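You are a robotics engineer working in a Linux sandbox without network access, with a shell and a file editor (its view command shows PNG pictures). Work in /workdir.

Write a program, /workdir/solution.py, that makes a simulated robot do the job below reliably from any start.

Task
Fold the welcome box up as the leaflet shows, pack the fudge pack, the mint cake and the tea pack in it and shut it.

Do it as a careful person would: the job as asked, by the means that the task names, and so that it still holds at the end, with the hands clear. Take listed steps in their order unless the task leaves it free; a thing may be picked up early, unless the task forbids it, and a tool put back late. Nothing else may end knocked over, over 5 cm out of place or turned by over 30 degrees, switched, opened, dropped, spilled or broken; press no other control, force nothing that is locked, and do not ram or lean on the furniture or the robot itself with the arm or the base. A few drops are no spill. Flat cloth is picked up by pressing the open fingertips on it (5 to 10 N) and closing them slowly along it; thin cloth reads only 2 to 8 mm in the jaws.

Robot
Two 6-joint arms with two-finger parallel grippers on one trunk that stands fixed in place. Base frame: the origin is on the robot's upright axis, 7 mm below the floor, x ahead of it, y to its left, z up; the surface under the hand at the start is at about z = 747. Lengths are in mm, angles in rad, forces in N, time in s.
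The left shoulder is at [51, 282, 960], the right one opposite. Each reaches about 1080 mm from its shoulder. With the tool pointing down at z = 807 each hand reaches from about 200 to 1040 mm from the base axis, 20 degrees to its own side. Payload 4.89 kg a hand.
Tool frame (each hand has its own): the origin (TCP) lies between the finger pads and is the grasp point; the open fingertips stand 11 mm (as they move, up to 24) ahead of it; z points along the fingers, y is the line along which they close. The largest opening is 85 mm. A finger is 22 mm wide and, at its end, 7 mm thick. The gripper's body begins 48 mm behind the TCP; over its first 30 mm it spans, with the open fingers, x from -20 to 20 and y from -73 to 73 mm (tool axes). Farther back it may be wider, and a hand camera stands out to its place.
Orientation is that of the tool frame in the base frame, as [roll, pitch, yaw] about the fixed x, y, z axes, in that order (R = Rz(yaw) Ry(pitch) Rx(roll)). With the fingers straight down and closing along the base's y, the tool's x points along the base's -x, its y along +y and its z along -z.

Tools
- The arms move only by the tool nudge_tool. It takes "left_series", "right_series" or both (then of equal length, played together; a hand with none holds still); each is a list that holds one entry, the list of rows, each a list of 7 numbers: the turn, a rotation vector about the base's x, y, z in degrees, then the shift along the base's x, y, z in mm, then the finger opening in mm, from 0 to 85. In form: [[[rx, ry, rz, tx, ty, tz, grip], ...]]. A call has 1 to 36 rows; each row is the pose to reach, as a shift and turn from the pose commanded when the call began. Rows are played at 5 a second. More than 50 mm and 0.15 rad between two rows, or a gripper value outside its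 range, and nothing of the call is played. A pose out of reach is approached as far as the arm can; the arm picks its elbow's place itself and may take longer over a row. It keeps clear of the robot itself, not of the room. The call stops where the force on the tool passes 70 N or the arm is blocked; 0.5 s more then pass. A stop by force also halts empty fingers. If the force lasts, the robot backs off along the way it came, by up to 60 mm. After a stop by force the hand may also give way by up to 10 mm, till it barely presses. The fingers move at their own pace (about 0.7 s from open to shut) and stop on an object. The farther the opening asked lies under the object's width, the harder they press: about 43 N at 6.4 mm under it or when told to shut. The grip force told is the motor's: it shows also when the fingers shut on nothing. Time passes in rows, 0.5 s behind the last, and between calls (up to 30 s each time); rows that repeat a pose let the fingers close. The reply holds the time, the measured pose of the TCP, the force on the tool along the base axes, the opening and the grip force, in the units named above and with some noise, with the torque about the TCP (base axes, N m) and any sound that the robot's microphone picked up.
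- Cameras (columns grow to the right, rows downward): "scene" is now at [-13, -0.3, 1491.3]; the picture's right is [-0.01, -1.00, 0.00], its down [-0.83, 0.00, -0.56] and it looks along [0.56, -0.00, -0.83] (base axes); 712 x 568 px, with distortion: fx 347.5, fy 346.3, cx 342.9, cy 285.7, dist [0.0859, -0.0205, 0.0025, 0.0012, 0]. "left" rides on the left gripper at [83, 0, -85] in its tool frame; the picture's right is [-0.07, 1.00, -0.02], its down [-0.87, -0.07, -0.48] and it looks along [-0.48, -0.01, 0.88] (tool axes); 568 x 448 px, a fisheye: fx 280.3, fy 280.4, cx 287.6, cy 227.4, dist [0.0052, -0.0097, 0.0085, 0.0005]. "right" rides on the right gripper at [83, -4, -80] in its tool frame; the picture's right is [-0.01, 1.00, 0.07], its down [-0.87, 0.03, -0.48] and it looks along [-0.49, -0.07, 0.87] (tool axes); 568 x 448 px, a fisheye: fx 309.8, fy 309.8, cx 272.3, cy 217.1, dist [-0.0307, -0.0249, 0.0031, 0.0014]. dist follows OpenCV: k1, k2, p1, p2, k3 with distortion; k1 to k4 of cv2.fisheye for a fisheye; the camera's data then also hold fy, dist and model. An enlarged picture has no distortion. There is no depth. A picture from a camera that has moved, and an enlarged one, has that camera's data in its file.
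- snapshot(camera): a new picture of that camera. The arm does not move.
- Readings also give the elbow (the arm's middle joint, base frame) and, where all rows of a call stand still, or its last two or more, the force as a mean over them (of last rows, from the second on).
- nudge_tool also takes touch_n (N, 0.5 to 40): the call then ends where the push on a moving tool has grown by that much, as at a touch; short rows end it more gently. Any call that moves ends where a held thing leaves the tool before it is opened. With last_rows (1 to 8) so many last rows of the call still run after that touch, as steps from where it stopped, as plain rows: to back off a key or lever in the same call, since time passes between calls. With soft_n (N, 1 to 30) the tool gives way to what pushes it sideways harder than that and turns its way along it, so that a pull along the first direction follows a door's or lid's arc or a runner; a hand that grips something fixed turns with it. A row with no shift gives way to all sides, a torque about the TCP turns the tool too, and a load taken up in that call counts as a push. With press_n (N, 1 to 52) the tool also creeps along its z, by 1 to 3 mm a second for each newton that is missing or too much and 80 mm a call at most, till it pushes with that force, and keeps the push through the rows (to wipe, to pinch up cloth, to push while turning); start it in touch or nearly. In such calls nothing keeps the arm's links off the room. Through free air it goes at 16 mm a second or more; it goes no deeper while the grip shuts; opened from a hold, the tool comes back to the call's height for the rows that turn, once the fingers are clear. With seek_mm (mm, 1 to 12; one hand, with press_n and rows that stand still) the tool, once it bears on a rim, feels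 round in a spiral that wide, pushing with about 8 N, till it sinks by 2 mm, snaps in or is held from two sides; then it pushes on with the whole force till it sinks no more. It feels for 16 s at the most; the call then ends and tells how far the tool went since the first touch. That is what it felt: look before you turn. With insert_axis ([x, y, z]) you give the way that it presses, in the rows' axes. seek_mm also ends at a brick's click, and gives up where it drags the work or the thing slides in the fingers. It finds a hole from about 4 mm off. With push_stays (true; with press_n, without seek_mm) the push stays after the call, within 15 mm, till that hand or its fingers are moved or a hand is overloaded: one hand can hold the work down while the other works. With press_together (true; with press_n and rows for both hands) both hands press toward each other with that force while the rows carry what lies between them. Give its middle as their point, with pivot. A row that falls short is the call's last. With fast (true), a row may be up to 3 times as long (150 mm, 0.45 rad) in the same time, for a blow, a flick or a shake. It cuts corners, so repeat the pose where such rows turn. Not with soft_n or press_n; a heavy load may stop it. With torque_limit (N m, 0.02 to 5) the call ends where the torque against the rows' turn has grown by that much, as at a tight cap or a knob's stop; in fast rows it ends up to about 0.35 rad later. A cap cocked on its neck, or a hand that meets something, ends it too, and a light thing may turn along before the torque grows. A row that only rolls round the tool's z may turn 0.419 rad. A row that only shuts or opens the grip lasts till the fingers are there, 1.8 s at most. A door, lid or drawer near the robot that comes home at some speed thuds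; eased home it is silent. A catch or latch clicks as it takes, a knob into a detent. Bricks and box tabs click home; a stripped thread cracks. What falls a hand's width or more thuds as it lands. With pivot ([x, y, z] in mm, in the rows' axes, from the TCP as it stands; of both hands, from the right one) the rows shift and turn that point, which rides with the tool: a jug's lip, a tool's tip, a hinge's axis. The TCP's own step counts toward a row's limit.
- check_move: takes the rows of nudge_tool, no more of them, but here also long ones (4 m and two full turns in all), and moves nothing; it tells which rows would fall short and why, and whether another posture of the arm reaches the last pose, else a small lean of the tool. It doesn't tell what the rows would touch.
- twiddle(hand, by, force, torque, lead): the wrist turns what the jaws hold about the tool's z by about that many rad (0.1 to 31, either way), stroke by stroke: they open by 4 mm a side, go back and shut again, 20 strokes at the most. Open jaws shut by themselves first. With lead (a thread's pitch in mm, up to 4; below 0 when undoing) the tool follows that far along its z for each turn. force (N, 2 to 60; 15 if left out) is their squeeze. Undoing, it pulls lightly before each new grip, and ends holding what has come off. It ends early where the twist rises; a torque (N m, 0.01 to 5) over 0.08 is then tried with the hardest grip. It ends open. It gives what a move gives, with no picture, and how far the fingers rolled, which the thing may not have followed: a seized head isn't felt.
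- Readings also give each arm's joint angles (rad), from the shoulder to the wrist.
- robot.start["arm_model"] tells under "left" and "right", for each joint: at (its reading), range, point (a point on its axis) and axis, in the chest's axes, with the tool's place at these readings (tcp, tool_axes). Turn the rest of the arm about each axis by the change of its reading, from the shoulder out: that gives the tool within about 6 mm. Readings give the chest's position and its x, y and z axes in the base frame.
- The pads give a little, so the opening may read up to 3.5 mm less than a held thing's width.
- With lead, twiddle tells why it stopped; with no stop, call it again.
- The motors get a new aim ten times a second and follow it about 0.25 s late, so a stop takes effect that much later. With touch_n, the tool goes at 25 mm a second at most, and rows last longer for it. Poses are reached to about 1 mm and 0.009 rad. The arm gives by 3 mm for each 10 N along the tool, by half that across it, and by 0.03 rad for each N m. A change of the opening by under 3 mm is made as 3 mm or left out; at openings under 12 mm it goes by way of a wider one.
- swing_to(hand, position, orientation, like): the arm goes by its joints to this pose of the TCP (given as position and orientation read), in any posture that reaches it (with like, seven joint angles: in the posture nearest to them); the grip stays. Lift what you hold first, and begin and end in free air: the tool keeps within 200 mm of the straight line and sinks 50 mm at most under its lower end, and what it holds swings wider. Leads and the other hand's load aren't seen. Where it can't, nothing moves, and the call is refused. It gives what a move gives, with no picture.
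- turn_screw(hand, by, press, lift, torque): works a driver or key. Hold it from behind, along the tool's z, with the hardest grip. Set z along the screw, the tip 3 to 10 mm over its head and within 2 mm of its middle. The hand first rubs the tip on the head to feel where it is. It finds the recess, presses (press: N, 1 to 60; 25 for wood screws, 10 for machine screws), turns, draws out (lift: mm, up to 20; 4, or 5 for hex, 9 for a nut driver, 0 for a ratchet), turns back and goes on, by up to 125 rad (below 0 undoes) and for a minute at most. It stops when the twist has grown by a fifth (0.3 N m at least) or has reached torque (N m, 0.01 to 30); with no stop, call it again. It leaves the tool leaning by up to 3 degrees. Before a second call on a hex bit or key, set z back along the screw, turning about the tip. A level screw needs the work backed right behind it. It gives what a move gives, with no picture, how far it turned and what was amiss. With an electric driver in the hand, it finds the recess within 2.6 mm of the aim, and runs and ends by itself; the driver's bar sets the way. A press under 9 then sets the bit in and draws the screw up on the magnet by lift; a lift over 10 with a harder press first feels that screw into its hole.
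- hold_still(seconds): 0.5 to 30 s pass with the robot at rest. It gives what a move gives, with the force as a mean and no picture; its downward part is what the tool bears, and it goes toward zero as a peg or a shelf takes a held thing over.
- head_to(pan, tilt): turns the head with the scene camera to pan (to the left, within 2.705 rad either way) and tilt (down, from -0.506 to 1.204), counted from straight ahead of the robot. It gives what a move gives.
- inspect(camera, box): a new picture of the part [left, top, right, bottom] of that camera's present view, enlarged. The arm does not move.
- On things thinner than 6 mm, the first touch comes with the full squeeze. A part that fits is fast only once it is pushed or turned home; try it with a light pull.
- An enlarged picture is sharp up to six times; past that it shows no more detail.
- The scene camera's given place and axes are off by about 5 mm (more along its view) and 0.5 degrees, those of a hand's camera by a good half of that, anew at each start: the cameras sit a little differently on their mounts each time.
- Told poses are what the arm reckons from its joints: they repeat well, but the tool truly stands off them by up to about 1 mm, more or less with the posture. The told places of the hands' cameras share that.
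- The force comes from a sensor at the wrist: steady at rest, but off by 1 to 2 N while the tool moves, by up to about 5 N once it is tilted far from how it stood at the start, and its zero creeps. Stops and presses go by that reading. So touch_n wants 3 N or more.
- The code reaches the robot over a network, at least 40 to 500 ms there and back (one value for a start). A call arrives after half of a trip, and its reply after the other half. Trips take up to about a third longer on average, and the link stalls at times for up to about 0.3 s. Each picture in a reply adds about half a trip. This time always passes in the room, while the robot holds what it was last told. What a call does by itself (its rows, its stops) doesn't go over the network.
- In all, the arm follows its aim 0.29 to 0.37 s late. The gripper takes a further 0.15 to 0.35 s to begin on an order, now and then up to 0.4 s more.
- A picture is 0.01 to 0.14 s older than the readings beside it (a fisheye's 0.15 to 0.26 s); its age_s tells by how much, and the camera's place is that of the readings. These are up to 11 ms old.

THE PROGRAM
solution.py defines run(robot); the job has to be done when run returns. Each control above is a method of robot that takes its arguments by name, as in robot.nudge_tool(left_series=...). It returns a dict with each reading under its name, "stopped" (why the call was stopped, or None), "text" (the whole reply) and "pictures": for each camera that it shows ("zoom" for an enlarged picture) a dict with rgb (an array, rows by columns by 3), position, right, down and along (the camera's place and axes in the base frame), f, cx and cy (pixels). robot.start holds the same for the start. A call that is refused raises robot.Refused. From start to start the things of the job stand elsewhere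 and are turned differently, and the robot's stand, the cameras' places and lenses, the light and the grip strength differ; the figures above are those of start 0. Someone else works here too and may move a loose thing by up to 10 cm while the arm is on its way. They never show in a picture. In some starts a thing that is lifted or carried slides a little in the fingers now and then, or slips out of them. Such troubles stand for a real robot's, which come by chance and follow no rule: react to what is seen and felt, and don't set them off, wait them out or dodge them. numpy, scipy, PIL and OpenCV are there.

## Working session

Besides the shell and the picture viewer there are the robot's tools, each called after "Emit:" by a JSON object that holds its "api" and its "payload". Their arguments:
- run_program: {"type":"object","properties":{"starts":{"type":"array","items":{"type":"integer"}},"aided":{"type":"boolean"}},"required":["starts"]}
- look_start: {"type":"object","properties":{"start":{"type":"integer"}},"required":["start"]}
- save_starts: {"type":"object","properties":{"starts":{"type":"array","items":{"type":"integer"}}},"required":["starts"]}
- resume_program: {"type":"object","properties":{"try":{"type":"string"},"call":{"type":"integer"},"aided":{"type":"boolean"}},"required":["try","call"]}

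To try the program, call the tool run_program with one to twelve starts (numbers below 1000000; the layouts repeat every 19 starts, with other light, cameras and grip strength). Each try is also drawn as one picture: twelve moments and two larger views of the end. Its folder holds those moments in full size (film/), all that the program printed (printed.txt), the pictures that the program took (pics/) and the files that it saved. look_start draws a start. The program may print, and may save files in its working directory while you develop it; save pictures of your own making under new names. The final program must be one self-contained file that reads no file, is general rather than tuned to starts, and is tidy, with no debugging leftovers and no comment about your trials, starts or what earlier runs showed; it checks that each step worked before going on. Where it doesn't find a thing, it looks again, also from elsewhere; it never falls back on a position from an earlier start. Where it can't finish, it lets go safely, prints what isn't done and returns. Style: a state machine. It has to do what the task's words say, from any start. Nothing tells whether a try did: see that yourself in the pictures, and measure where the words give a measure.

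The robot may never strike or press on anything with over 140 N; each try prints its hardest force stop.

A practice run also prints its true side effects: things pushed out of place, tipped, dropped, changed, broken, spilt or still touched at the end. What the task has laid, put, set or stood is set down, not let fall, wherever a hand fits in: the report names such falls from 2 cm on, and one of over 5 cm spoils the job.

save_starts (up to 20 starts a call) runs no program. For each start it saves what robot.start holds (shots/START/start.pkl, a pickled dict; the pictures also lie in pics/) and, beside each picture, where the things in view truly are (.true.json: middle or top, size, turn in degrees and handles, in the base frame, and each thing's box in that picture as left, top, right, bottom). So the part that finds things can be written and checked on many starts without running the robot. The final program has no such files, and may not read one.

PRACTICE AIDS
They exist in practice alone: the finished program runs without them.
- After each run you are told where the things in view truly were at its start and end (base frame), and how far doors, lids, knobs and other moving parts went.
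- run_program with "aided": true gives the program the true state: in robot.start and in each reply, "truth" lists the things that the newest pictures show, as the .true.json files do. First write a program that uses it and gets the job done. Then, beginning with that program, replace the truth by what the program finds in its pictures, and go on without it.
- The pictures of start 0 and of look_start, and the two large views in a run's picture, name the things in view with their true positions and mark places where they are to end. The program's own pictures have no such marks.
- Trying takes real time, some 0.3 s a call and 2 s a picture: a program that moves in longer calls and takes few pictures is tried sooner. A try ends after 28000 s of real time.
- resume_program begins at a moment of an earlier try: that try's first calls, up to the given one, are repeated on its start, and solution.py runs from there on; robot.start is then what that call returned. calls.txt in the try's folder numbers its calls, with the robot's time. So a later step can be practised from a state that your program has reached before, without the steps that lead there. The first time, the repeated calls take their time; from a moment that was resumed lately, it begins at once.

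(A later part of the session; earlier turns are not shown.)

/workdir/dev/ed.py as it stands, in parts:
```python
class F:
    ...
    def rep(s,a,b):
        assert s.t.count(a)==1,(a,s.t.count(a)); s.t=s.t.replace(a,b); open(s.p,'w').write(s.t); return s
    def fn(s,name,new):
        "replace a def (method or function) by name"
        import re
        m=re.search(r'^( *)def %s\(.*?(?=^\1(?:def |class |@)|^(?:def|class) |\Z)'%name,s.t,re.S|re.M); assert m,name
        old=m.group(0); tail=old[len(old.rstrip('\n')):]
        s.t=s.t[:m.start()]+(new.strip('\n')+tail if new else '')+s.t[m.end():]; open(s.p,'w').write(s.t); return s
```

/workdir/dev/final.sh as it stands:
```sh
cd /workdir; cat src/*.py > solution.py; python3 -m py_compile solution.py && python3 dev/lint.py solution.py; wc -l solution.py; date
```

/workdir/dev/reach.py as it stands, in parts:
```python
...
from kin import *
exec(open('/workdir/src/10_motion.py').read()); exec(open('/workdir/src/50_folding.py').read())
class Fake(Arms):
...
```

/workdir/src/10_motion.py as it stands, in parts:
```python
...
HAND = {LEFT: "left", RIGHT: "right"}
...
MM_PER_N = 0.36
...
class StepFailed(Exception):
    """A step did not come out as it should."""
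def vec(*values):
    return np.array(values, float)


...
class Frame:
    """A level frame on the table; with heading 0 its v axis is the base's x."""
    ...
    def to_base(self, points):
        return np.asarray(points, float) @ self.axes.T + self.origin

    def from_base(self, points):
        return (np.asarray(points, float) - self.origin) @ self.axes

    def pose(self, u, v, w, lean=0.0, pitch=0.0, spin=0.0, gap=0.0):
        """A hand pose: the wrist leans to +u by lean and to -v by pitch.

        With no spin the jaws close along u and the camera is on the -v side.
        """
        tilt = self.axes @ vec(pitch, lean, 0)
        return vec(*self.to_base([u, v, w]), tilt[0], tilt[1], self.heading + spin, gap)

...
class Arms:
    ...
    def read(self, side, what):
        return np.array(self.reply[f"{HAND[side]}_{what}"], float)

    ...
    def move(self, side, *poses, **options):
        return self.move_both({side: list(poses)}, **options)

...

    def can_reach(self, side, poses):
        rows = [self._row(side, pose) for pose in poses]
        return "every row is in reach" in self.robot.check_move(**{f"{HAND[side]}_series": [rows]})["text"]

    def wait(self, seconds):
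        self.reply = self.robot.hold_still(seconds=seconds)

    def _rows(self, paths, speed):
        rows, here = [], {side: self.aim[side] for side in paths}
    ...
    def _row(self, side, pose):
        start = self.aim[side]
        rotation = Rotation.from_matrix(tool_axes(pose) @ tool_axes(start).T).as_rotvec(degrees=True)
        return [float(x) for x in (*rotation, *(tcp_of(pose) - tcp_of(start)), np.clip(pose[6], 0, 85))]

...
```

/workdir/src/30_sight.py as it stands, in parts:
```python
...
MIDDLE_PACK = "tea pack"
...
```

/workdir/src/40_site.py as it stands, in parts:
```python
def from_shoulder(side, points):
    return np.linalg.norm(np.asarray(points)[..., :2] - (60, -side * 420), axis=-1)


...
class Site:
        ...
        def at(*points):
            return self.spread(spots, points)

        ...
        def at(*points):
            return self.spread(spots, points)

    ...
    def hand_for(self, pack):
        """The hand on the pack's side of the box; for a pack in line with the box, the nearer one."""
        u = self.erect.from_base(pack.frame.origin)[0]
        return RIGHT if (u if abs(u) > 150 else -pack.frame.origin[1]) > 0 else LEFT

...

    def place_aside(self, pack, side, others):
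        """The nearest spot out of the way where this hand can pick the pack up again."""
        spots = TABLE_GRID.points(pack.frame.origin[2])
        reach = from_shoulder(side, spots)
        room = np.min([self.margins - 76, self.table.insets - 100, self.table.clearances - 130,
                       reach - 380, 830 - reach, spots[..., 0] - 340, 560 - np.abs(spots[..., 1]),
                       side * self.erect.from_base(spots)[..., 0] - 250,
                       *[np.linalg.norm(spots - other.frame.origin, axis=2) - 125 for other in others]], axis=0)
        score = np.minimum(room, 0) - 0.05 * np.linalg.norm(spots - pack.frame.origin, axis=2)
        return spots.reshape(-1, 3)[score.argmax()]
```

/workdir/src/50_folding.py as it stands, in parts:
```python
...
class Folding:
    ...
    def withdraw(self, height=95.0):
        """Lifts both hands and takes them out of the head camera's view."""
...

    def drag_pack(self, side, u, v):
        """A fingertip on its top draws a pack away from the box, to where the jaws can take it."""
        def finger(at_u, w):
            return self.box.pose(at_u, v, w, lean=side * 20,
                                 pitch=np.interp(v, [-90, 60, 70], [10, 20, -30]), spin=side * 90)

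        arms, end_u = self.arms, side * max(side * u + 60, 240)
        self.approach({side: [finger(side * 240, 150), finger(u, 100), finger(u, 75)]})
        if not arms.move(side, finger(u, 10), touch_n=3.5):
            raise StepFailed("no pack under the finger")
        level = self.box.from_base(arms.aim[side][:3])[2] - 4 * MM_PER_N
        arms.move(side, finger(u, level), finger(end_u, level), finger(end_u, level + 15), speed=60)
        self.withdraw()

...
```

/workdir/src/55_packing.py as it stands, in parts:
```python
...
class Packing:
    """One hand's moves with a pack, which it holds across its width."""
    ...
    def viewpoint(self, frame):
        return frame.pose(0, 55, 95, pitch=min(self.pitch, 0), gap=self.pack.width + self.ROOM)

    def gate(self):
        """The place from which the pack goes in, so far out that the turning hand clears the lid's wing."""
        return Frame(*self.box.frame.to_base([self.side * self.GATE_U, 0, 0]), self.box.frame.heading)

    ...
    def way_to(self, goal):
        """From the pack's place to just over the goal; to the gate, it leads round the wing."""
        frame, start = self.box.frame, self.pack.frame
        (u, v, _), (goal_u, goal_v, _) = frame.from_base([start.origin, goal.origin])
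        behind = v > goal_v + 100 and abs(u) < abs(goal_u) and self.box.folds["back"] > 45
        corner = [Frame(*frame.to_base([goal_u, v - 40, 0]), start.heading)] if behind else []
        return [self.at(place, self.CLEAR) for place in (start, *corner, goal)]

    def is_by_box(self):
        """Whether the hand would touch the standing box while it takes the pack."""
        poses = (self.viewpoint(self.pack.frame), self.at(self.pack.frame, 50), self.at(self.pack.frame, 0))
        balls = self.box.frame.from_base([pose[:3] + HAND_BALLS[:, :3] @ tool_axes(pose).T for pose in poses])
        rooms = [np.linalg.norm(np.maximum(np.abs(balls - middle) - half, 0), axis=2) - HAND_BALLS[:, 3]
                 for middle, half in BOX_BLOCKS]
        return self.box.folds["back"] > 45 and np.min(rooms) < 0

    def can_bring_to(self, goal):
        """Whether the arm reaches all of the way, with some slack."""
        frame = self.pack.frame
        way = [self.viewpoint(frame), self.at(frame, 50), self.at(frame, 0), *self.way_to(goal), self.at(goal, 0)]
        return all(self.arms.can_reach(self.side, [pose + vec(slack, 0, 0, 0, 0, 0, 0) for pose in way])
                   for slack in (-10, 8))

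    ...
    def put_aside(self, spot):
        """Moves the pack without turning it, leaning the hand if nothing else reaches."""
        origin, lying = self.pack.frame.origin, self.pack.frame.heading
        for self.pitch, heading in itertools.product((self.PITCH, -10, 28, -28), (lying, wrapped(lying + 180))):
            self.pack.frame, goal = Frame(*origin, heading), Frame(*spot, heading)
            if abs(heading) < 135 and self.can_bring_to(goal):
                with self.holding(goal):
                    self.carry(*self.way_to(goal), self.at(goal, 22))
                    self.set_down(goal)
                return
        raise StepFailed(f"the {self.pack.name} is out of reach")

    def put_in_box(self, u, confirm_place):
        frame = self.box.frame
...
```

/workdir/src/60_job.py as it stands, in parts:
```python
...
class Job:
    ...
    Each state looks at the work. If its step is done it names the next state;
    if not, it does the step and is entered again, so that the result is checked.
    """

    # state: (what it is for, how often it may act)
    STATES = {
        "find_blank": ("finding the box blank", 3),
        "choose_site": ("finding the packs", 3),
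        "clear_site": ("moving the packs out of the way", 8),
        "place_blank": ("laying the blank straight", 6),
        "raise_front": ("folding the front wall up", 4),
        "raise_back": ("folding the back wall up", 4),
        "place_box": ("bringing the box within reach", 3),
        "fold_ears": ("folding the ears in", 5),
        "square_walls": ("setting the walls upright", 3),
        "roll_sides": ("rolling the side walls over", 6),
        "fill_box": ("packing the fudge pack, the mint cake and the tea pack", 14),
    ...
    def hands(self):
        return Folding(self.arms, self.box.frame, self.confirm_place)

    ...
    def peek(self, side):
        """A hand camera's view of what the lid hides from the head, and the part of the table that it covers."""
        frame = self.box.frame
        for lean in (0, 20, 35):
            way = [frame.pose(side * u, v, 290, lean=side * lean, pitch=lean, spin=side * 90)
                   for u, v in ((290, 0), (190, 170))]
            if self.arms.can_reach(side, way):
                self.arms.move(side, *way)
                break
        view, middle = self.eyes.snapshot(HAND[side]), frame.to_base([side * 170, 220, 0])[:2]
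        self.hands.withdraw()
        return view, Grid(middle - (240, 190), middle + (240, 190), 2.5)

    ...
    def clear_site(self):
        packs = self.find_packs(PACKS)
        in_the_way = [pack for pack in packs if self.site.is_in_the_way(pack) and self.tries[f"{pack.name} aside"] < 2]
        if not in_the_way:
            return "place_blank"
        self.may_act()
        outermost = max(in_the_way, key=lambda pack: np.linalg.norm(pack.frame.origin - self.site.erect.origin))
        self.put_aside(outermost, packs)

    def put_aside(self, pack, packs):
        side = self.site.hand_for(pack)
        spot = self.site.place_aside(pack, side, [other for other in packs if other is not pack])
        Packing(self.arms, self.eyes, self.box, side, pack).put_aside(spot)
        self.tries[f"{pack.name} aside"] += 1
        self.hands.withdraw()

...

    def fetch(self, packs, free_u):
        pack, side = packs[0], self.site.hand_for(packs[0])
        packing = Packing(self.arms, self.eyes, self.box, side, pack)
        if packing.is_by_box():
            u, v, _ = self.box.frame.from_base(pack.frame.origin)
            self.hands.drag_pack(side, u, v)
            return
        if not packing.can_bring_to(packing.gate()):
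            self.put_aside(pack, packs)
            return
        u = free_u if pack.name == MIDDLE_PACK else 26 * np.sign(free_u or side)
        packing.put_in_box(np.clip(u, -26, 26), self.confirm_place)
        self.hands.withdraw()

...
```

Emit:
{"api": "run_program", "payload": {"starts": [195,196,197,198,199,200]}}

```text
start 195: the program ran to its end; ended at 765 s after 325 calls; force stops 0; side effects: none; picture: runs/080_start195/film.png
truly, at the start (base frame, mm): welcome box middle [387.0, -143.0, 735.0], turned -102.0 degrees; fudge pack middle [582.0, -442.0, 744.0], turned -28.0 degrees; welcome box inside top [391.0, -144.0, 737.0], turned -102.0 degrees; mint cake middle [404.0, -489.0, 742.0], turned -20.0 degrees; tea pack middle [586.0, 243.0, 746.0], turned -76.0 degrees; welcome box left back ear middle [506.0, -37.0, 735.0], turned to 0.0 degrees (shut 90.0, open 0.0); welcome box left lid wing middle [598.0, -69.0, 735.0], turned to 0.0 degrees (shut 90.0, open 0.0); welcome box left wall top middle [422.0, 23.0, 735.0], turned to 0.0 degrees (shut 90.0, open 0.0); welcome box left outer wall middle [415.0, -11.0, 735.0], turned to 0.0 degrees (shut 90.0, open 0.0); welcome box left inner wall middle [429.0, 57.0, 735.0], turned to 0.0 degrees (shut 90.0, open 0.0); welcome box lid middle [573.0, -182.0, 735.0], turned to -0.0 degrees (shut 90.0, open 0.0); welcome box back wall middle [481.0, -163.0, 735.0], turned to -0.0 degrees (shut 90.0, open 0.0); welcome box tuck flap middle [661.0, -200.0, 735.0], turned to -0.0 degrees (shut 90.0, open 0.0); welcome box left front ear middle [321.0, 2.0, 735.0], turned to -0.0 degrees (shut 90.0, open 0.0); welcome box right lid wing middle [551.0, -295.0, 735.0], turned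 to 0.0 degrees (shut 90.0, open 0.0); welcome box right back ear middle [453.0, -288.0, 735.0], turned to 0.0 degrees (shut 90.0, open 0.0)
truly, at the end (base frame, mm): welcome box middle [584.0, -84.0, 735.0], turned -100.0 degrees; fudge pack middle [571.0, -146.0, 747.0], turned -10.0 degrees; welcome box inside top [588.0, -85.0, 737.0], turned -100.0 degrees; mint cake middle [595.0, -20.0, 745.0], turned -13.0 degrees; tea pack middle [583.0, -81.0, 749.0], turned -9.0 degrees; welcome box right wall top middle [567.0, -183.0, 798.0], turned to 85.2 degrees (shut 90.0, open 0.0); welcome box right outer wall middle [566.0, -186.0, 767.0], turned to 89.6 degrees (shut 90.0, open 0.0); welcome box right lid wing middle [568.0, -175.0, 774.0], turned to 89.0 degrees (shut 90.0, open 0.0); welcome box right inner wall middle [567.0, -179.0, 768.0], turned to 94.1 degrees (shut 90.0, open 0.0); welcome box lid middle [584.0, -84.0, 797.0], turned to 89.9 degrees (shut 90.0, open 0.0); welcome box tuck flap middle [523.0, -74.0, 768.0], turned to 89.7 degrees (shut 90.0, open 0.0); welcome box front wall middle [520.0, -73.0, 766.0], turned to 89.4 degrees (shut 90.0, open 0.0)
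truly, parts that move: welcome box left back ear turns from 90 (shut) to 0 (open) degrees: 0 at the start, -30.4 to 159.1 on the way, 89.6 at the end; welcome box left lid wing turns from 90 (shut) to 0 (open) degrees: 0 at the start, 0 to 95.9 on the way, 89 at the end; welcome box left wall top turns from 90 (shut) to 0 (open) degrees: 0 at the start, -0.1 to 99.2 on the way, 84.7 at the end; welcome box left outer wall turns from 90 (shut) to 0 (open) degrees: 0 at the start, 0 to 90.4 on the way, 89.6 at the end; welcome box left inner wall turns from 90 (shut) to 0 (open) degrees: 0 at the start, 0 to 108.7 on the way, 94.6 at the end; welcome box lid turns from 90 (shut) to 0 (open) degrees: -0 at the start, -24.6 to 89.9 on the way, 89.9 at the end; welcome box back wall turns from 90 (shut) to 0 (open) degrees: -0 at the start, -0 to 148.6 on the way, 91 at the end; welcome box tuck flap turns from 90 (shut) to 0 (open) degrees: -0 at the start, -4.2 to 106.2 on the way, 89.7 at the end
The box is folded, packed and shut.

start 196: the program ran to its end; ended at 799 s after 341 calls; force stops 0; side effects: none; picture: runs/080_start196/film.png
truly, at the start (base frame, mm): welcome box middle [674.0, -28.0, 735.0], turned -80.0 degrees; fudge pack middle [649.0, 383.0, 745.0], turned 165.0 degrees; welcome box inside top [678.0, -27.0, 736.0], turned -80.0 degrees; mint cake middle [577.0, -336.0, 742.0], turned 143.0 degrees; tea pack middle [883.0, -224.0, 746.0], turned -167.0 degrees; welcome box left inner wall middle [638.0, 173.0, 735.0], turned to 0.0 degrees (shut 90.0, open 0.0); welcome box left wall top middle [644.0, 139.0, 735.0], turned to 0.0 degrees (shut 90.0, open 0.0); welcome box left outer wall middle [650.0, 105.0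, 735.0], turned to 0.0 degrees (shut 90.0, open 0.0); welcome box left back ear middle [744.0, 115.0, 735.0], turned to 0.0 degrees (shut 90.0, open 0.0); welcome box left front ear middle [559.0, 82.0, 735.0], turned to -0.0 degrees (shut 90.0, open 0.0); welcome box left lid wing middle [842.0, 119.0, 735.0], turned to 0.0 degrees (shut 90.0, open 0.0); welcome box right inner wall middle [710.0, -229.0, 735.0], turned to 0.0 degrees (shut 90.0, open 0.0); welcome box right front ear middle [604.0, -171.0, 735.0], turned to -0.0 degrees (shut 90.0, open 0.0); welcome box right wall top middle [704.0, -195.0, 735.0], turned to 0.0 degrees (shut 90.0, open 0.0); welcome box back wall middle [768.0, -11.0, 735.0], turned to -0.0 degrees (shut 90.0, open 0.0); welcome box front wall middle [580.0, -45.0, 735.0], turned to 0.0 degrees (shut 90.0, open 0.0)
truly, at the end (base frame, mm): welcome box middle [652.0, -22.0, 735.0], turned -106.0 degrees; fudge pack middle [669.0, 43.0, 748.0], turned 165.0 degrees; mint cake middle [637.0, -81.0, 745.0], turned 169.0 degrees; welcome box right wall top middle [625.0, -118.0, 798.0], turned to 84.1 degrees (shut 90.0, open 0.0); welcome box right front ear middle [591.0, -108.0, 765.0], turned to 89.6 degrees (shut 90.0, open 0.0)
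truly, parts that move: welcome box left inner wall turns from 90 (shut) to 0 (open) degrees: 0 at the start, 0 to 100.3 on the way, 94.8 at the end; welcome box left wall top turns from 90 (shut) to 0 (open) degrees: 0 at the start, -0.1 to 99.4 on the way, 84.5 at the end; welcome box left outer wall turns from 90 (shut) to 0 (open) degrees: 0 at the start, 0 to 90.4 on the way, 89.6 at the end; welcome box left back ear turns from 90 (shut) to 0 (open) degrees: 0 at the start, -27.8 to 159.5 on the way, 89.6 at the end; welcome box left front ear turns from 90 (shut) to 0 (open) degrees: -0 at the start, -39.1 to 163.8 on the way, 89.6 at the end; welcome box left lid wing turns from 90 (shut) to 0 (open) degrees: 0 at the start, 0 to 96 on the way, 89 at the end; welcome box right inner wall turns from 90 (shut) to 0 (open) degrees: 0 at the start, 0 to 109 on the way, 95.2 at the end; welcome box right front ear turns from 90 (shut) to 0 (open) degrees: -0 at the start, -39.1 to 163.3 on the way, 89.6 at the end
The box is folded, packed and shut.

start 197: the program ran to its end; ended at 735 s after 314 calls; force stops 0; side effects: none; picture: runs/080_start197/film.png
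truly, at the start (base frame, mm): welcome box middle [585.0, -42.0, 746.0], turned -97.0 degrees; fudge pack middle [732.0, -346.0, 756.0], turned 126.0 degrees; welcome box inside top [589.0, -43.0, 747.0], turned -97.0 degrees; mint cake middle [847.0, -276.0, 753.0], turned -89.0 degrees; tea pack middle [624.0, 324.0, 755.0], turned -56.0 degrees; welcome box left front ear middle [508.0, 97.0, 746.0], turned to -0.0 degrees (shut 90.0, open 0.0); welcome box left wall top middle [606.0, 126.0, 746.0], turned to 0.0 degrees (shut 90.0, open 0.0); welcome box left outer wall middle [602.0, 92.0, 746.0], turned to 0.0 degrees (shut 90.0, open 0.0); welcome box left inner wall middle [611.0, 160.0, 746.0], turned to 0.0 degrees (shut 90.0, open 0.0); welcome box left back ear middle [695.0, 74.0, 746.0], turned to 0.0 degrees (shut 90.0, open 0.0); welcome box front wall middle [490.0, -30.0, 746.0], turned to 0.0 degrees (shut 90.0, open 0.0); welcome box right inner wall middle [559.0, -245.0, 746.0], turned to 0.0 degrees (shut 90.0, open 0.0); welcome box right wall top middle [564.0, -211.0, 746.0], turned to 0.0 degrees (shut 90.0, open 0.0); welcome box right outer wall middle [568.0, -176.0, 746.0], turned to 0.0 degrees (shut 90.0, open 0.0); welcome box back wall middle [680.0, -54.0, 746.0], turned to -0.0 degrees (shut 90.0, open 0.0); welcome box right front ear middle [475.0, -158.0, 746.0], turned to -0.0 degrees (shut 90.0, open 0.0)
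truly, at the end (base frame, mm): welcome box middle [586.0, -21.0, 746.0], turned -86.0 degrees; fudge pack middle [589.0, -84.0, 759.0], turned -177.0 degrees; welcome box inside top [590.0, -21.0, 747.0], turned -86.0 degrees; mint cake middle [582.0, 46.0, 756.0], turned -1.0 degrees; tea pack middle [584.0, -17.0, 758.0], turned 3.0 degrees; welcome box right wall top middle [593.0, -121.0, 809.0], turned to 85.1 degrees (shut 90.0, open 0.0); welcome box right front ear middle [557.0, -123.0, 776.0], turned to 89.6 degrees (shut 90.0, open 0.0); welcome box right outer wall middle [593.0, -125.0, 777.0], turned to 89.6 degrees (shut 90.0, open 0.0); welcome box right lid wing middle [591.0, -114.0, 785.0], turned to 89.0 degrees (shut 90.0, open 0.0); welcome box right inner wall middle [592.0, -118.0, 778.0], turned to 94.2 degrees (shut 90.0, open 0.0); welcome box left wall top middle [580.0, 79.0, 809.0], turned to 84.7 degrees (shut 90.0, open 0.0)
truly, parts that move: welcome box left front ear turns from 90 (shut) to 0 (open) degrees: -0 at the start, -27.9 to 163 on the way, 89.6 at the end; welcome box left wall top turns from 90 (shut) to 0 (open) degrees: 0 at the start, -0.1 to 98.5 on the way, 84.7 at the end; welcome box left outer wall turns from 90 (shut) to 0 (open) degrees: 0 at the start, 0 to 90.4 on the way, 89.6 at the end; welcome box left inner wall turns from 90 (shut) to 0 (open) degrees: 0 at the start, 0 to 107.3 on the way, 94.6 at the end; welcome box left back ear turns from 90 (shut) to 0 (open) degrees: 0 at the start, -27.8 to 157.6 on the way, 89.6 at the end; welcome box front wall turns from 90 (shut) to 0 (open) degrees: 0 at the start, 0 to 146.9 on the way, 89.3 at the end; welcome box right inner wall turns from 90 (shut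) to 0 (open) degrees: 0 at the start, 0 to 109.4 on the way, 94.2 at the end; welcome box right wall top turns from 90 (shut) to 0 (open) degrees: 0 at the start, 0 to 99.2 on the way, 85.1 at the end
The box is folded, packed and shut.

start 198: the program ran to its end; ended at 811 s after 354 calls; force stops 0; side effects: none; picture: runs/080_start198/film.png
truly, at the start (base frame, mm): welcome box middle [564.0, -35.0, 747.0], turned -58.0 degrees; fudge pack middle [603.0, -300.0, 756.0], turned -82.0 degrees; welcome box inside top [568.0, -33.0, 748.0], turned -58.0 degrees; mint cake middle [853.0, -109.0, 753.0], turned -80.0 degrees; tea pack middle [516.0, 328.0, 757.0], turned 30.0 degrees; welcome box left lid wing middle [664.0, 165.0, 747.0], turned to 0.0 degrees (shut 90.0, open 0.0); welcome box tuck flap middle [801.0, 115.0, 747.0], turned to -0.0 degrees (shut 90.0, open 0.0); welcome box left back ear middle [575.0, 124.0, 747.0], turned to 0.0 degrees (shut 90.0, open 0.0); welcome box lid middle [724.0, 66.0, 747.0], turned to -0.0 degrees (shut 90.0, open 0.0); welcome box back wall middle [645.0, 16.0, 747.0], turned to -0.0 degrees (shut 90.0, open 0.0); welcome box right front ear middle [553.0, -194.0, 747.0], turned to -0.0 degrees (shut 90.0, open 0.0); box leaflet middle [992.0, 129.0, 878.0], turned -82.0 degrees; welcome box right inner wall middle [673.0, -207.0, 747.0], turned to 0.0 degrees (shut 90.0, open 0.0); welcome box right wall top middle [655.0, -178.0, 747.0], turned to 0.0 degrees (shut 90.0, open 0.0); welcome box left outer wall middle [492.0, 79.0, 747.0], turned to 0.0 degrees (shut 90.0, open 0.0); welcome box left wall top middle [473.0, 109.0, 747.0], turned to 0.0 degrees (shut 90.0, open 0.0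)
truly, at the end (base frame, mm): welcome box middle [572.0, 1.0, 747.0], turned -87.0 degrees; fudge pack middle [576.0, -66.0, 759.0], turned 2.0 degrees; welcome box inside top [576.0, 1.0, 748.0], turned -87.0 degrees; mint cake middle [573.0, 63.0, 756.0], turned -1.0 degrees; tea pack middle [574.0, 1.0, 760.0], turned 3.0 degrees; welcome box left wall top middle [567.0, 101.0, 810.0], turned to 85.6 degrees (shut 90.0, open 0.0); welcome box right wall top middle [577.0, -99.0, 810.0], turned to 83.9 degrees (shut 90.0, open 0.0); welcome box left front ear middle [532.0, 100.0, 777.0], turned to 89.6 degrees (shut 90.0, open 0.0); welcome box right front ear middle [541.0, -100.0, 777.0], turned to 89.6 degrees (shut 90.0, open 0.0); welcome box left outer wall middle [567.0, 105.0, 779.0], turned to 89.6 degrees (shut 90.0, open 0.0); welcome box left lid wing middle [567.0, 93.0, 786.0], turned to 89.0 degrees (shut 90.0, open 0.0); welcome box left inner wall middle [568.0, 98.0, 779.0], turned to 93.7 degrees (shut 90.0, open 0.0); welcome box right outer wall middle [577.0, -102.0, 779.0], turned to 89.6 degrees (shut 90.0, open 0.0); welcome box right lid wing middle [576.0, -91.0, 786.0], turned to 89.0 degrees (shut 90.0, open 0.0); welcome box right inner wall middle [577.0, -95.0, 780.0], turned to 95.4 degrees (shut 90.0, open 0.0)
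truly, parts that move: welcome box left lid wing turns from 90 (shut) to 0 (open) degrees: 0 at the start, -0.9 to 95.6 on the way, 89 at the end; welcome box tuck flap turns from 90 (shut) to 0 (open) degrees: -0 at the start, -4.5 to 107.5 on the way, 90.1 at the end; welcome box left back ear turns from 90 (shut) to 0 (open) degrees: 0 at the start, -25.9 to 158.5 on the way, 89.6 at the end; welcome box lid turns from 90 (shut) to 0 (open) degrees: -0 at the start, -22 to 89.5 on the way, 89.5 at the end; welcome box back wall turns from 90 (shut) to 0 (open) degrees: -0 at the start, -0 to 146.9 on the way, 91.2 at the end; welcome box right front ear turns from 90 (shut) to 0 (open) degrees: -0 at the start, -38.6 to 163.1 on the way, 89.6 at the end; welcome box right inner wall turns from 90 (shut) to 0 (open) degrees: 0 at the start, 0 to 108.6 on the way, 95.4 at the end; welcome box right wall top turns from 90 (shut) to 0 (open) degrees: 0 at the start, 0 to 98.9 on the way, 83.9 at the end
Trouble with packing the fudge pack, the mint cake and the tea pack: stopped in row 6 (left hand): the held thing left the tool; the commanded pose is now the measured one
The box is folded, packed and shut.

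start 199: the program ran to its end; ended at 835 s after 349 calls; force stops 0; side effects: none; picture: runs/080_start199/film.png
truly, at the start (base frame, mm): welcome box middle [569.0, 29.0, 741.0], turned -72.0 degrees; fudge pack middle [664.0, 336.0, 751.0], turned 121.0 degrees; welcome box inside top [573.0, 31.0, 743.0], turned -72.0 degrees; mint cake middle [638.0, -319.0, 748.0], turned -121.0 degrees; tea pack middle [874.0, -237.0, 752.0], turned 68.0 degrees; welcome box left back ear middle [618.0, 181.0, 741.0], turned to 0.0 degrees (shut 90.0, open 0.0); welcome box left inner wall middle [505.0, 223.0, 741.0], turned to 0.0 degrees (shut 90.0, open 0.0); welcome box right inner wall middle [634.0, -165.0, 741.0], turned to 0.0 degrees (shut 90.0, open 0.0); welcome box left wall top middle [516.0, 190.0, 741.0], turned to 0.0 degrees (shut 90.0, open 0.0); welcome box left lid wing middle [714.0, 199.0, 741.0], turned to 0.0 degrees (shut 90.0, open 0.0); welcome box right wall top middle [623.0, -132.0, 741.0], turned to 0.0 degrees (shut 90.0, open 0.0); welcome box left outer wall middle [527.0, 157.0, 741.0], turned to 0.0 degrees (shut 90.0, open 0.0); welcome box right outer wall middle [612.0, -99.0, 741.0], turned to 0.0 degrees (shut 90.0, open 0.0); welcome box right front ear middle [520.0, -122.0, 741.0], turned to -0.0 degrees (shut 90.0, open 0.0); welcome box right back ear middle [699.0, -63.0, 741.0], turned to 0.0 degrees (shut 90.0, open 0.0); welcome box left front ear middle [439.0, 122.0, 741.0], turned to -0.0 degrees (shut 90.0, open 0.0)
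truly, at the end (base frame, mm): welcome box middle [592.0, 19.0, 741.0], turned -93.0 degrees; fudge pack middle [596.0, 85.0, 754.0], turned 177.0 degrees; welcome box inside top [596.0, 19.0, 743.0], turned -93.0 degrees; mint cake middle [593.0, -45.0, 751.0], turned -178.0 degrees; welcome box left wall top middle [598.0, 119.0, 805.0], turned to 86.8 degrees (shut 90.0, open 0.0); welcome box left front ear middle [562.0, 121.0, 772.0], turned to 89.6 degrees (shut 90.0, open 0.0); welcome box left outer wall middle [598.0, 123.0, 773.0], turned to 89.6 degrees (shut 90.0, open 0.0); welcome box left lid wing middle [597.0, 111.0, 779.0], turned to 89.0 degrees (shut 90.0, open 0.0); welcome box right wall top middle [586.0, -81.0, 805.0], turned to 86.0 degrees (shut 90.0, open 0.0); welcome box left inner wall middle [598.0, 115.0, 774.0], turned to 92.6 degrees (shut 90.0, open 0.0)
truly, parts that move: welcome box left back ear turns from 90 (shut) to 0 (open) degrees: 0 at the start, -27.8 to 158 on the way, 89.6 at the end; welcome box left inner wall turns from 90 (shut) to 0 (open) degrees: 0 at the start, 0 to 100.2 on the way, 92.6 at the end; welcome box right inner wall turns from 90 (shut) to 0 (open) degrees: 0 at the start, 0 to 109.2 on the way, 93.4 at the end; welcome box left wall top turns from 90 (shut) to 0 (open) degrees: 0 at the start, 0 to 99.2 on the way, 86.8 at the end; welcome box left lid wing turns from 90 (shut) to 0 (open) degrees: 0 at the start, -2.3 to 96.2 on the way, 89 at the end; welcome box right wall top turns from 90 (shut) to 0 (open) degrees: 0 at the start, 0 to 99 on the way, 86 at the end; welcome box left outer wall turns from 90 (shut) to 0 (open) degrees: 0 at the start, 0 to 90.4 on the way, 89.6 at the end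; welcome box right outer wall turns from 90 (shut) to 0 (open) degrees: 0 at the start, 0 to 90.4 on the way, 89.6 at the end
The box is folded, packed and shut.

start 200: the program ran to its end; ended at 141 s after 107 calls; force stops 0; side effects: none; picture: runs/080_start200/film.png
truly, at the start (base frame, mm): welcome box middle [482.0, 160.0, 738.0], turned -15.0 degrees; fudge pack middle [434.0, -350.0, 747.0], turned 134.0 degrees; welcome box inside top [483.0, 164.0, 739.0], turned -15.0 degrees; mint cake middle [298.0, 336.0, 744.0], turned 85.0 degrees; tea pack middle [584.0, -104.0, 747.0], turned 150.0 degrees; welcome box right lid wing middle [642.0, 315.0, 738.0], turned to 0.0 degrees (shut 90.0, open 0.0); welcome box right back ear middle [630.0, 218.0, 738.0], turned to 0.0 degrees (shut 90.0, open 0.0); welcome box lid middle [530.0, 343.0, 738.0], turned to -0.0 degrees (shut 90.0, open 0.0); welcome box back wall middle [506.0, 252.0, 738.0], turned to -0.0 degrees (shut 90.0, open 0.0); welcome box tuck flap middle [553.0, 430.0, 738.0], turned to -0.0 degrees (shut 90.0, open 0.0); welcome box right outer wall middle [613.0, 126.0, 738.0], turned to 0.0 degrees (shut 90.0, open 0.0); welcome box right wall top middle [646.0, 117.0, 738.0], turned to 0.0 degrees (shut 90.0, open 0.0); welcome box right inner wall middle [680.0, 108.0, 738.0], turned to 0.0 degrees (shut 90.0, open 0.0); welcome box left lid wing middle [419.0, 374.0, 738.0], turned to 0.0 degrees (shut 90.0, open 0.0); welcome box left back ear middle [382.0, 284.0, 738.0], turned to 0.0 degrees (shut 90.0, open 0.0); welcome box right front ear middle [583.0, 36.0, 738.0], turned to -0.0 degrees (shut 90.0, open 0.0)
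truly, at the end (base frame, mm): welcome box middle [482.0, 160.0, 738.0], turned -15.0 degrees; fudge pack middle [434.0, -350.0, 747.0], turned 134.0 degrees; welcome box inside top [483.0, 164.0, 739.0], turned -15.0 degrees; mint cake middle [273.0, 380.0, 744.0], turned 85.0 degrees; tea pack middle [584.0, -104.0, 747.0], turned 150.0 degrees; welcome box left lid wing middle [419.0, 374.0, 738.0], turned to 0.0 degrees (shut 90.0, open 0.0); welcome box left back ear middle [382.0, 284.0, 738.0], turned to 0.0 degrees (shut 90.0, open 0.0); welcome box lid middle [530.0, 343.0, 738.0], turned to -0.0 degrees (shut 90.0, open 0.0); welcome box tuck flap middle [553.0, 430.0, 738.0], turned to 0.0 degrees (shut 90.0, open 0.0); welcome box back wall middle [506.0, 252.0, 738.0], turned to 0.0 degrees (shut 90.0, open 0.0); welcome box left outer wall middle [352.0, 194.0, 738.0], turned to 0.0 degrees (shut 90.0, open 0.0); welcome box left wall top middle [318.0, 203.0, 738.0], turned to -0.0 degrees (shut 90.0, open 0.0); welcome box left inner wall middle [285.0, 212.0, 738.0], turned to -0.0 degrees (shut 90.0, open 0.0); welcome box right lid wing middle [642.0, 315.0, 738.0], turned to 0.0 degrees (shut 90.0, open 0.0); welcome box right back ear middle [630.0, 218.0, 738.0], turned to 0.0 degrees (shut 90.0, open 0.0); welcome box left front ear middle [334.0, 101.0, 738.0], turned to 0.0 degrees (shut 90.0, open 0.0)
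truly, parts that move: welcome box right lid wing turns from 90 (shut) to 0 (open) degrees: 0 at the start, 0 to 0 on the way, 0 at the end; welcome box right back ear turns from 90 (shut) to 0 (open) degrees: 0 at the start, 0 to 0 on the way, 0 at the end; welcome box lid turns from 90 (shut) to 0 (open) degrees: -0 at the start, -0 to -0 on the way, -0 at the end; welcome box back wall turns from 90 (shut) to 0 (open) degrees: -0 at the start, -0 to -0 on the way, 0 at the end; welcome box tuck flap turns from 90 (shut) to 0 (open) degrees: -0 at the start, -0 to -0 on the way, 0 at the end; welcome box right outer wall turns from 90 (shut) to 0 (open) degrees: 0 at the start, 0 to 0 on the way, 0 at the end; welcome box right wall top turns from 90 (shut) to 0 (open) degrees: 0 at the start, 0 to 0 on the way, -0 at the end; welcome box right inner wall turns from 90 (shut) to 0 (open) degrees: 0 at the start, 0 to 0 on the way, -0 at the end
Trouble with moving the packs out of the way: a pose is out of reach
Trouble with moving the packs out of the way: the mint cake is out of reach
Trouble with moving the packs out of the way: the mint cake is out of reach
Trouble with moving the packs out of the way: the mint cake is out of reach
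Trouble with moving the packs out of the way: the mint cake is out of reach
Trouble with moving the packs out of the way: the mint cake is out of reach
Trouble with moving the packs out of the way: the mint cake is out of reach
Trouble with moving the packs out of the way: the mint cake is out of reach
Trouble with moving the packs out of the way: it still is not right
Not done: moving the packs out of the way; laying the blank straight; folding the front wall up; folding the back wall up; bringing the box within reach; folding the ears in; setting the walls upright; rolling the side walls over; packing the fudge pack, the mint cake and the tea pack; folding the tuck flap; shutting the lid
```

```bash
cd /workdir; cat > dev/ends.py <<'E'
import sys,glob,cv2,numpy as np
ims=[]
for d in sorted(sum((glob.glob('/workdir/runs/'+g) for g in sys.argv[1:]),[])):
    z=sorted(glob.glob(d+'/pics/*_zoom.png'))
    for p in (z[-2],z[-1]):
        im=cv2.resize(cv2.imread(p),(300,240),interpolation=cv2.INTER_AREA); cv2.putText(im,d.split('start')[-1],(5,232),0,.7,(0,255,255),2); ims.append(im)
while len(ims)%4: ims.append(ims[0]*0)
cv2.imwrite('/tmp/m.png',np.vstack([np.hstack(ims[i:i+4]) for i in range(0,len(ims),4)]))
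E
python3 dev/ends.py '075_start19[012]' '080_*'
```

```text
Traceback (most recent call last):
  File "/workdir/dev/ends.py", line 5, in <module>
    for p in (z[-2],z[-1]):
              ~^^^^
IndexError: list index out of range
```

View /tmp/m.png

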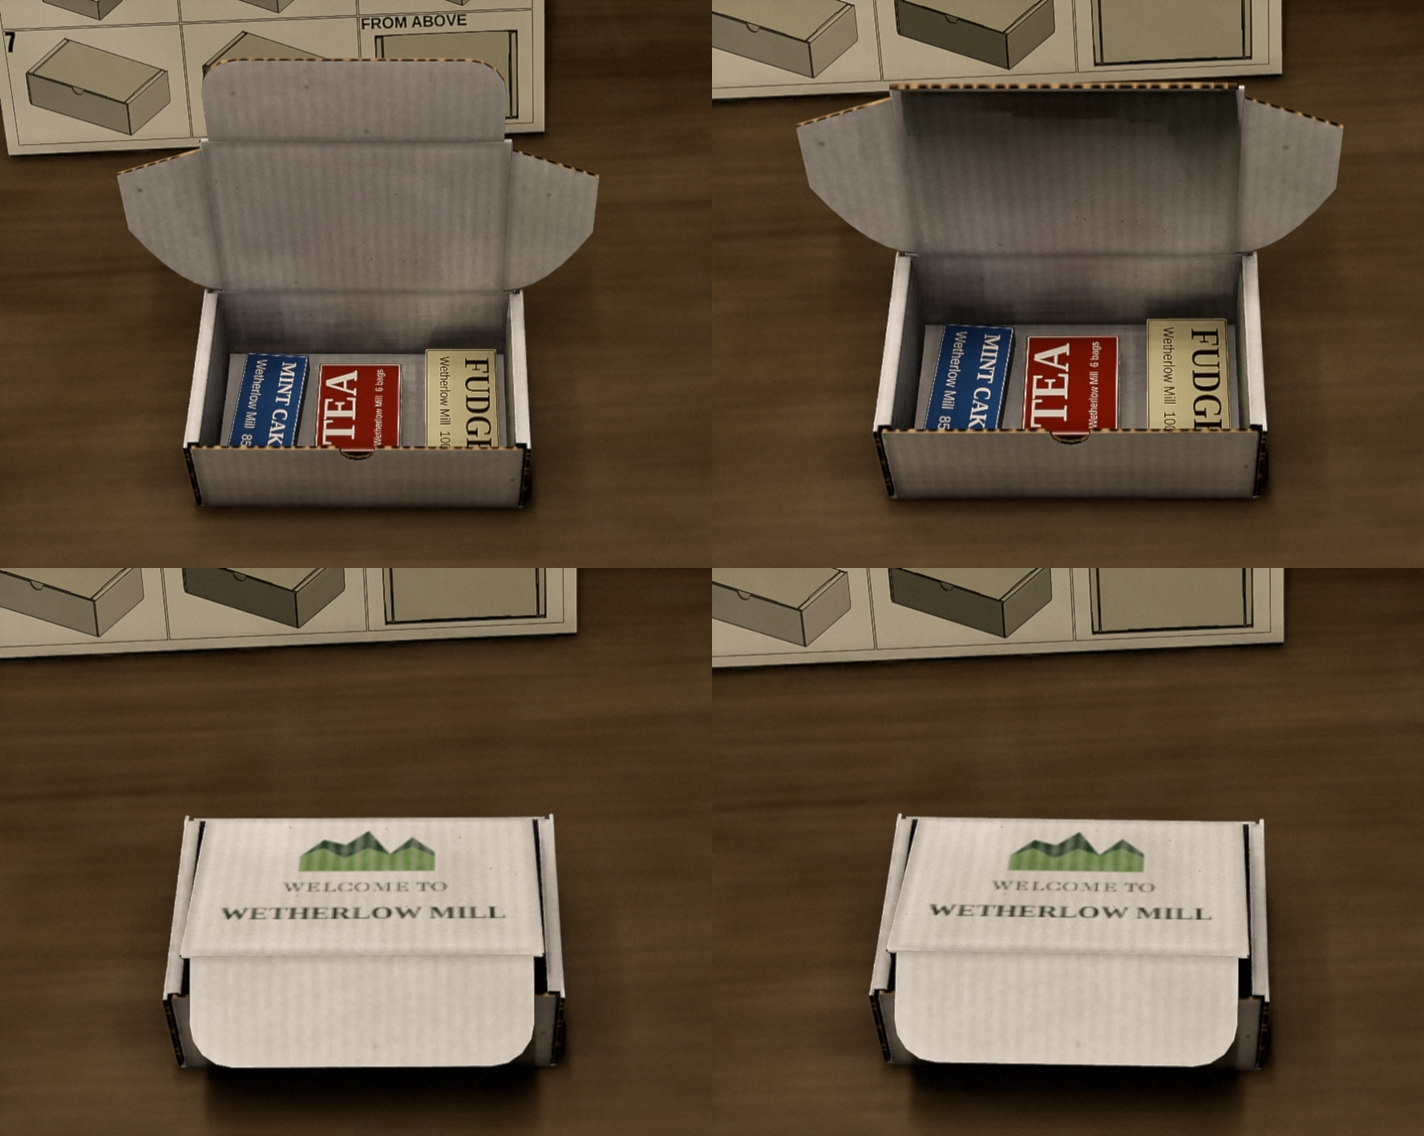

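View /workdir/runs/080_start200/film/11_141s.png

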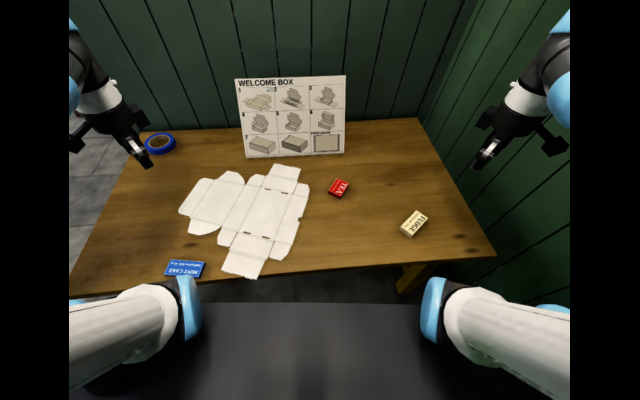

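```bash
cd /workdir && sed -i 's/for p in (z\[-2\],z\[-1\]):/for p in (z*2)[-2:]:/' dev/ends.py && python3 dev/ends.py '075_start19[012]' '080_start19*' && cat > /tmp/e.py <<'E'
exec(open('dev/ed.py').read())
F('src/50_folding.py').fn('drag_pack','')
p=F('src/55_packing.py')
p.rep('''        """Moves the pack without turning it, leaning the hand if nothing else reaches."""
''','''        """Moves the pack without turning it. The hand leans if it must; failing that, it drags the pack."""
''')
p.rep('''                return
        raise StepFailed(f"the {self.pack.name} is out of reach")
''','''                return
        self.drag(origin + (spot - origin) * min(1, 120 / np.linalg.norm(spot - origin)), 0, (0, -25, 25, -40, 40))

    def drag(self, end, heading, pitches):
        """A fingertip on its top draws the pack along the table, at the first of the pitches that reaches."""
        def finger(place, w):
            return Frame(*place, heading).pose(0, 0, w, lean=side * 20, pitch=pitch, spin=side * 90)

        arms, side, start = self.arms, self.side, self.pack.frame.origin
        for pitch in pitches:
            way = [finger(end, 150), finger(start, 100), finger(start, 10), finger(end, 10)]
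            if arms.can_reach(side, way):
                break
        else:
            raise StepFailed(f"the {self.pack.name} is out of reach")
        arms.move(side, *way[:2])
        if not arms.move(side, way[2], touch_n=3.5) or arms.aim[side][2] > start[2] + self.pack.height + 15:
            raise StepFailed(f"no {self.pack.name} under the finger")
        level = arms.aim[side][2] - start[2] - 4 * MM_PER_N
        arms.move(side, finger(start, level), finger(end, level), finger(end, level + 15), speed=60)

    def drag_from_box(self):
        frame = self.box.frame
        u, v, _ = frame.from_base(self.pack.frame.origin)
        end = frame.to_base([self.side * max(self.side * u + 60, 240), v, 0])
        self.drag(end, frame.heading, [np.interp(v, [-90, 60, 70], [10, 20, -30])])
''')
p.fn('can_bring_to','''    def can_bring_to(self, goal):
        frame = self.pack.frame
        way = [self.viewpoint(frame), self.at(frame, 50), self.at(frame, 0), *self.way_to(goal), self.at(goal, 0)]
        return self.arms.can_reach(self.side, way)
''')
F('src/10_motion.py').fn('can_reach','''    def can_reach(self, side, poses):
        """Whether the arm reaches all of the poses, with some slack."""
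        def reaches(slack):
            rows = [self._row(side, pose + vec(slack, 0, 0, 0, 0, 0, 0)) for pose in poses]
            return "every row is in reach" in self.robot.check_move(**{f"{HAND[side]}_series": [rows]})["text"]

        return reaches(-10) and reaches(8)
''')
j=F('src/60_job.py')
j.fn('fetch','''    def fetch(self, packs, free_u):
        pack, side = packs[0], self.site.hand_for(packs[0])
        packing = Packing(self.arms, self.eyes, self.box, side, pack)
        if packing.is_by_box():
            packing.drag_from_box()
        elif packing.can_bring_to(packing.gate()):
            u = free_u if pack.name == MIDDLE_PACK else 26 * np.sign(free_u or side)
            packing.put_in_box(np.clip(u, -26, 26), self.confirm_place)
        else:
            packing.put_aside(self.site.place_aside(pack, side, packs))
        self.hands.withdraw()
''')
j.fn('put_aside','').rep('''        outermost = max(in_the_way, key=lambda pack: np.linalg.norm(pack.frame.origin - self.site.erect.origin))
        self.put_aside(outermost, packs)
''','''        pack = max(in_the_way, key=lambda pack: np.linalg.norm(pack.frame.origin - self.site.erect.origin))
        side = self.site.hand_for(pack)
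        self.tries[f"{pack.name} aside"] += 1
        Packing(self.arms, self.eyes, self.box, side, pack).put_aside(self.site.place_aside(pack, side, packs))
        self.hands.withdraw()
''').rep(' aside"] < 2]',' aside"] < 3]').rep('out of the way", 8)','out of the way", 10)')
F('src/40_site.py').rep('def place_aside(self, pack, side, others)','def place_aside(self, pack, side, packs)').rep('''        reach = from_shoulder(side, spots)
''','''        reach, others = from_shoulder(side, spots), [other for other in packs if other is not pack]
''')
E
python3 /tmp/e.py; sh dev/final.sh; sh dev/build.sh
```

```text
long 0 max 120
1874 solution.py
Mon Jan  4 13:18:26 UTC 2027
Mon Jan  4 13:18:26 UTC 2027
```

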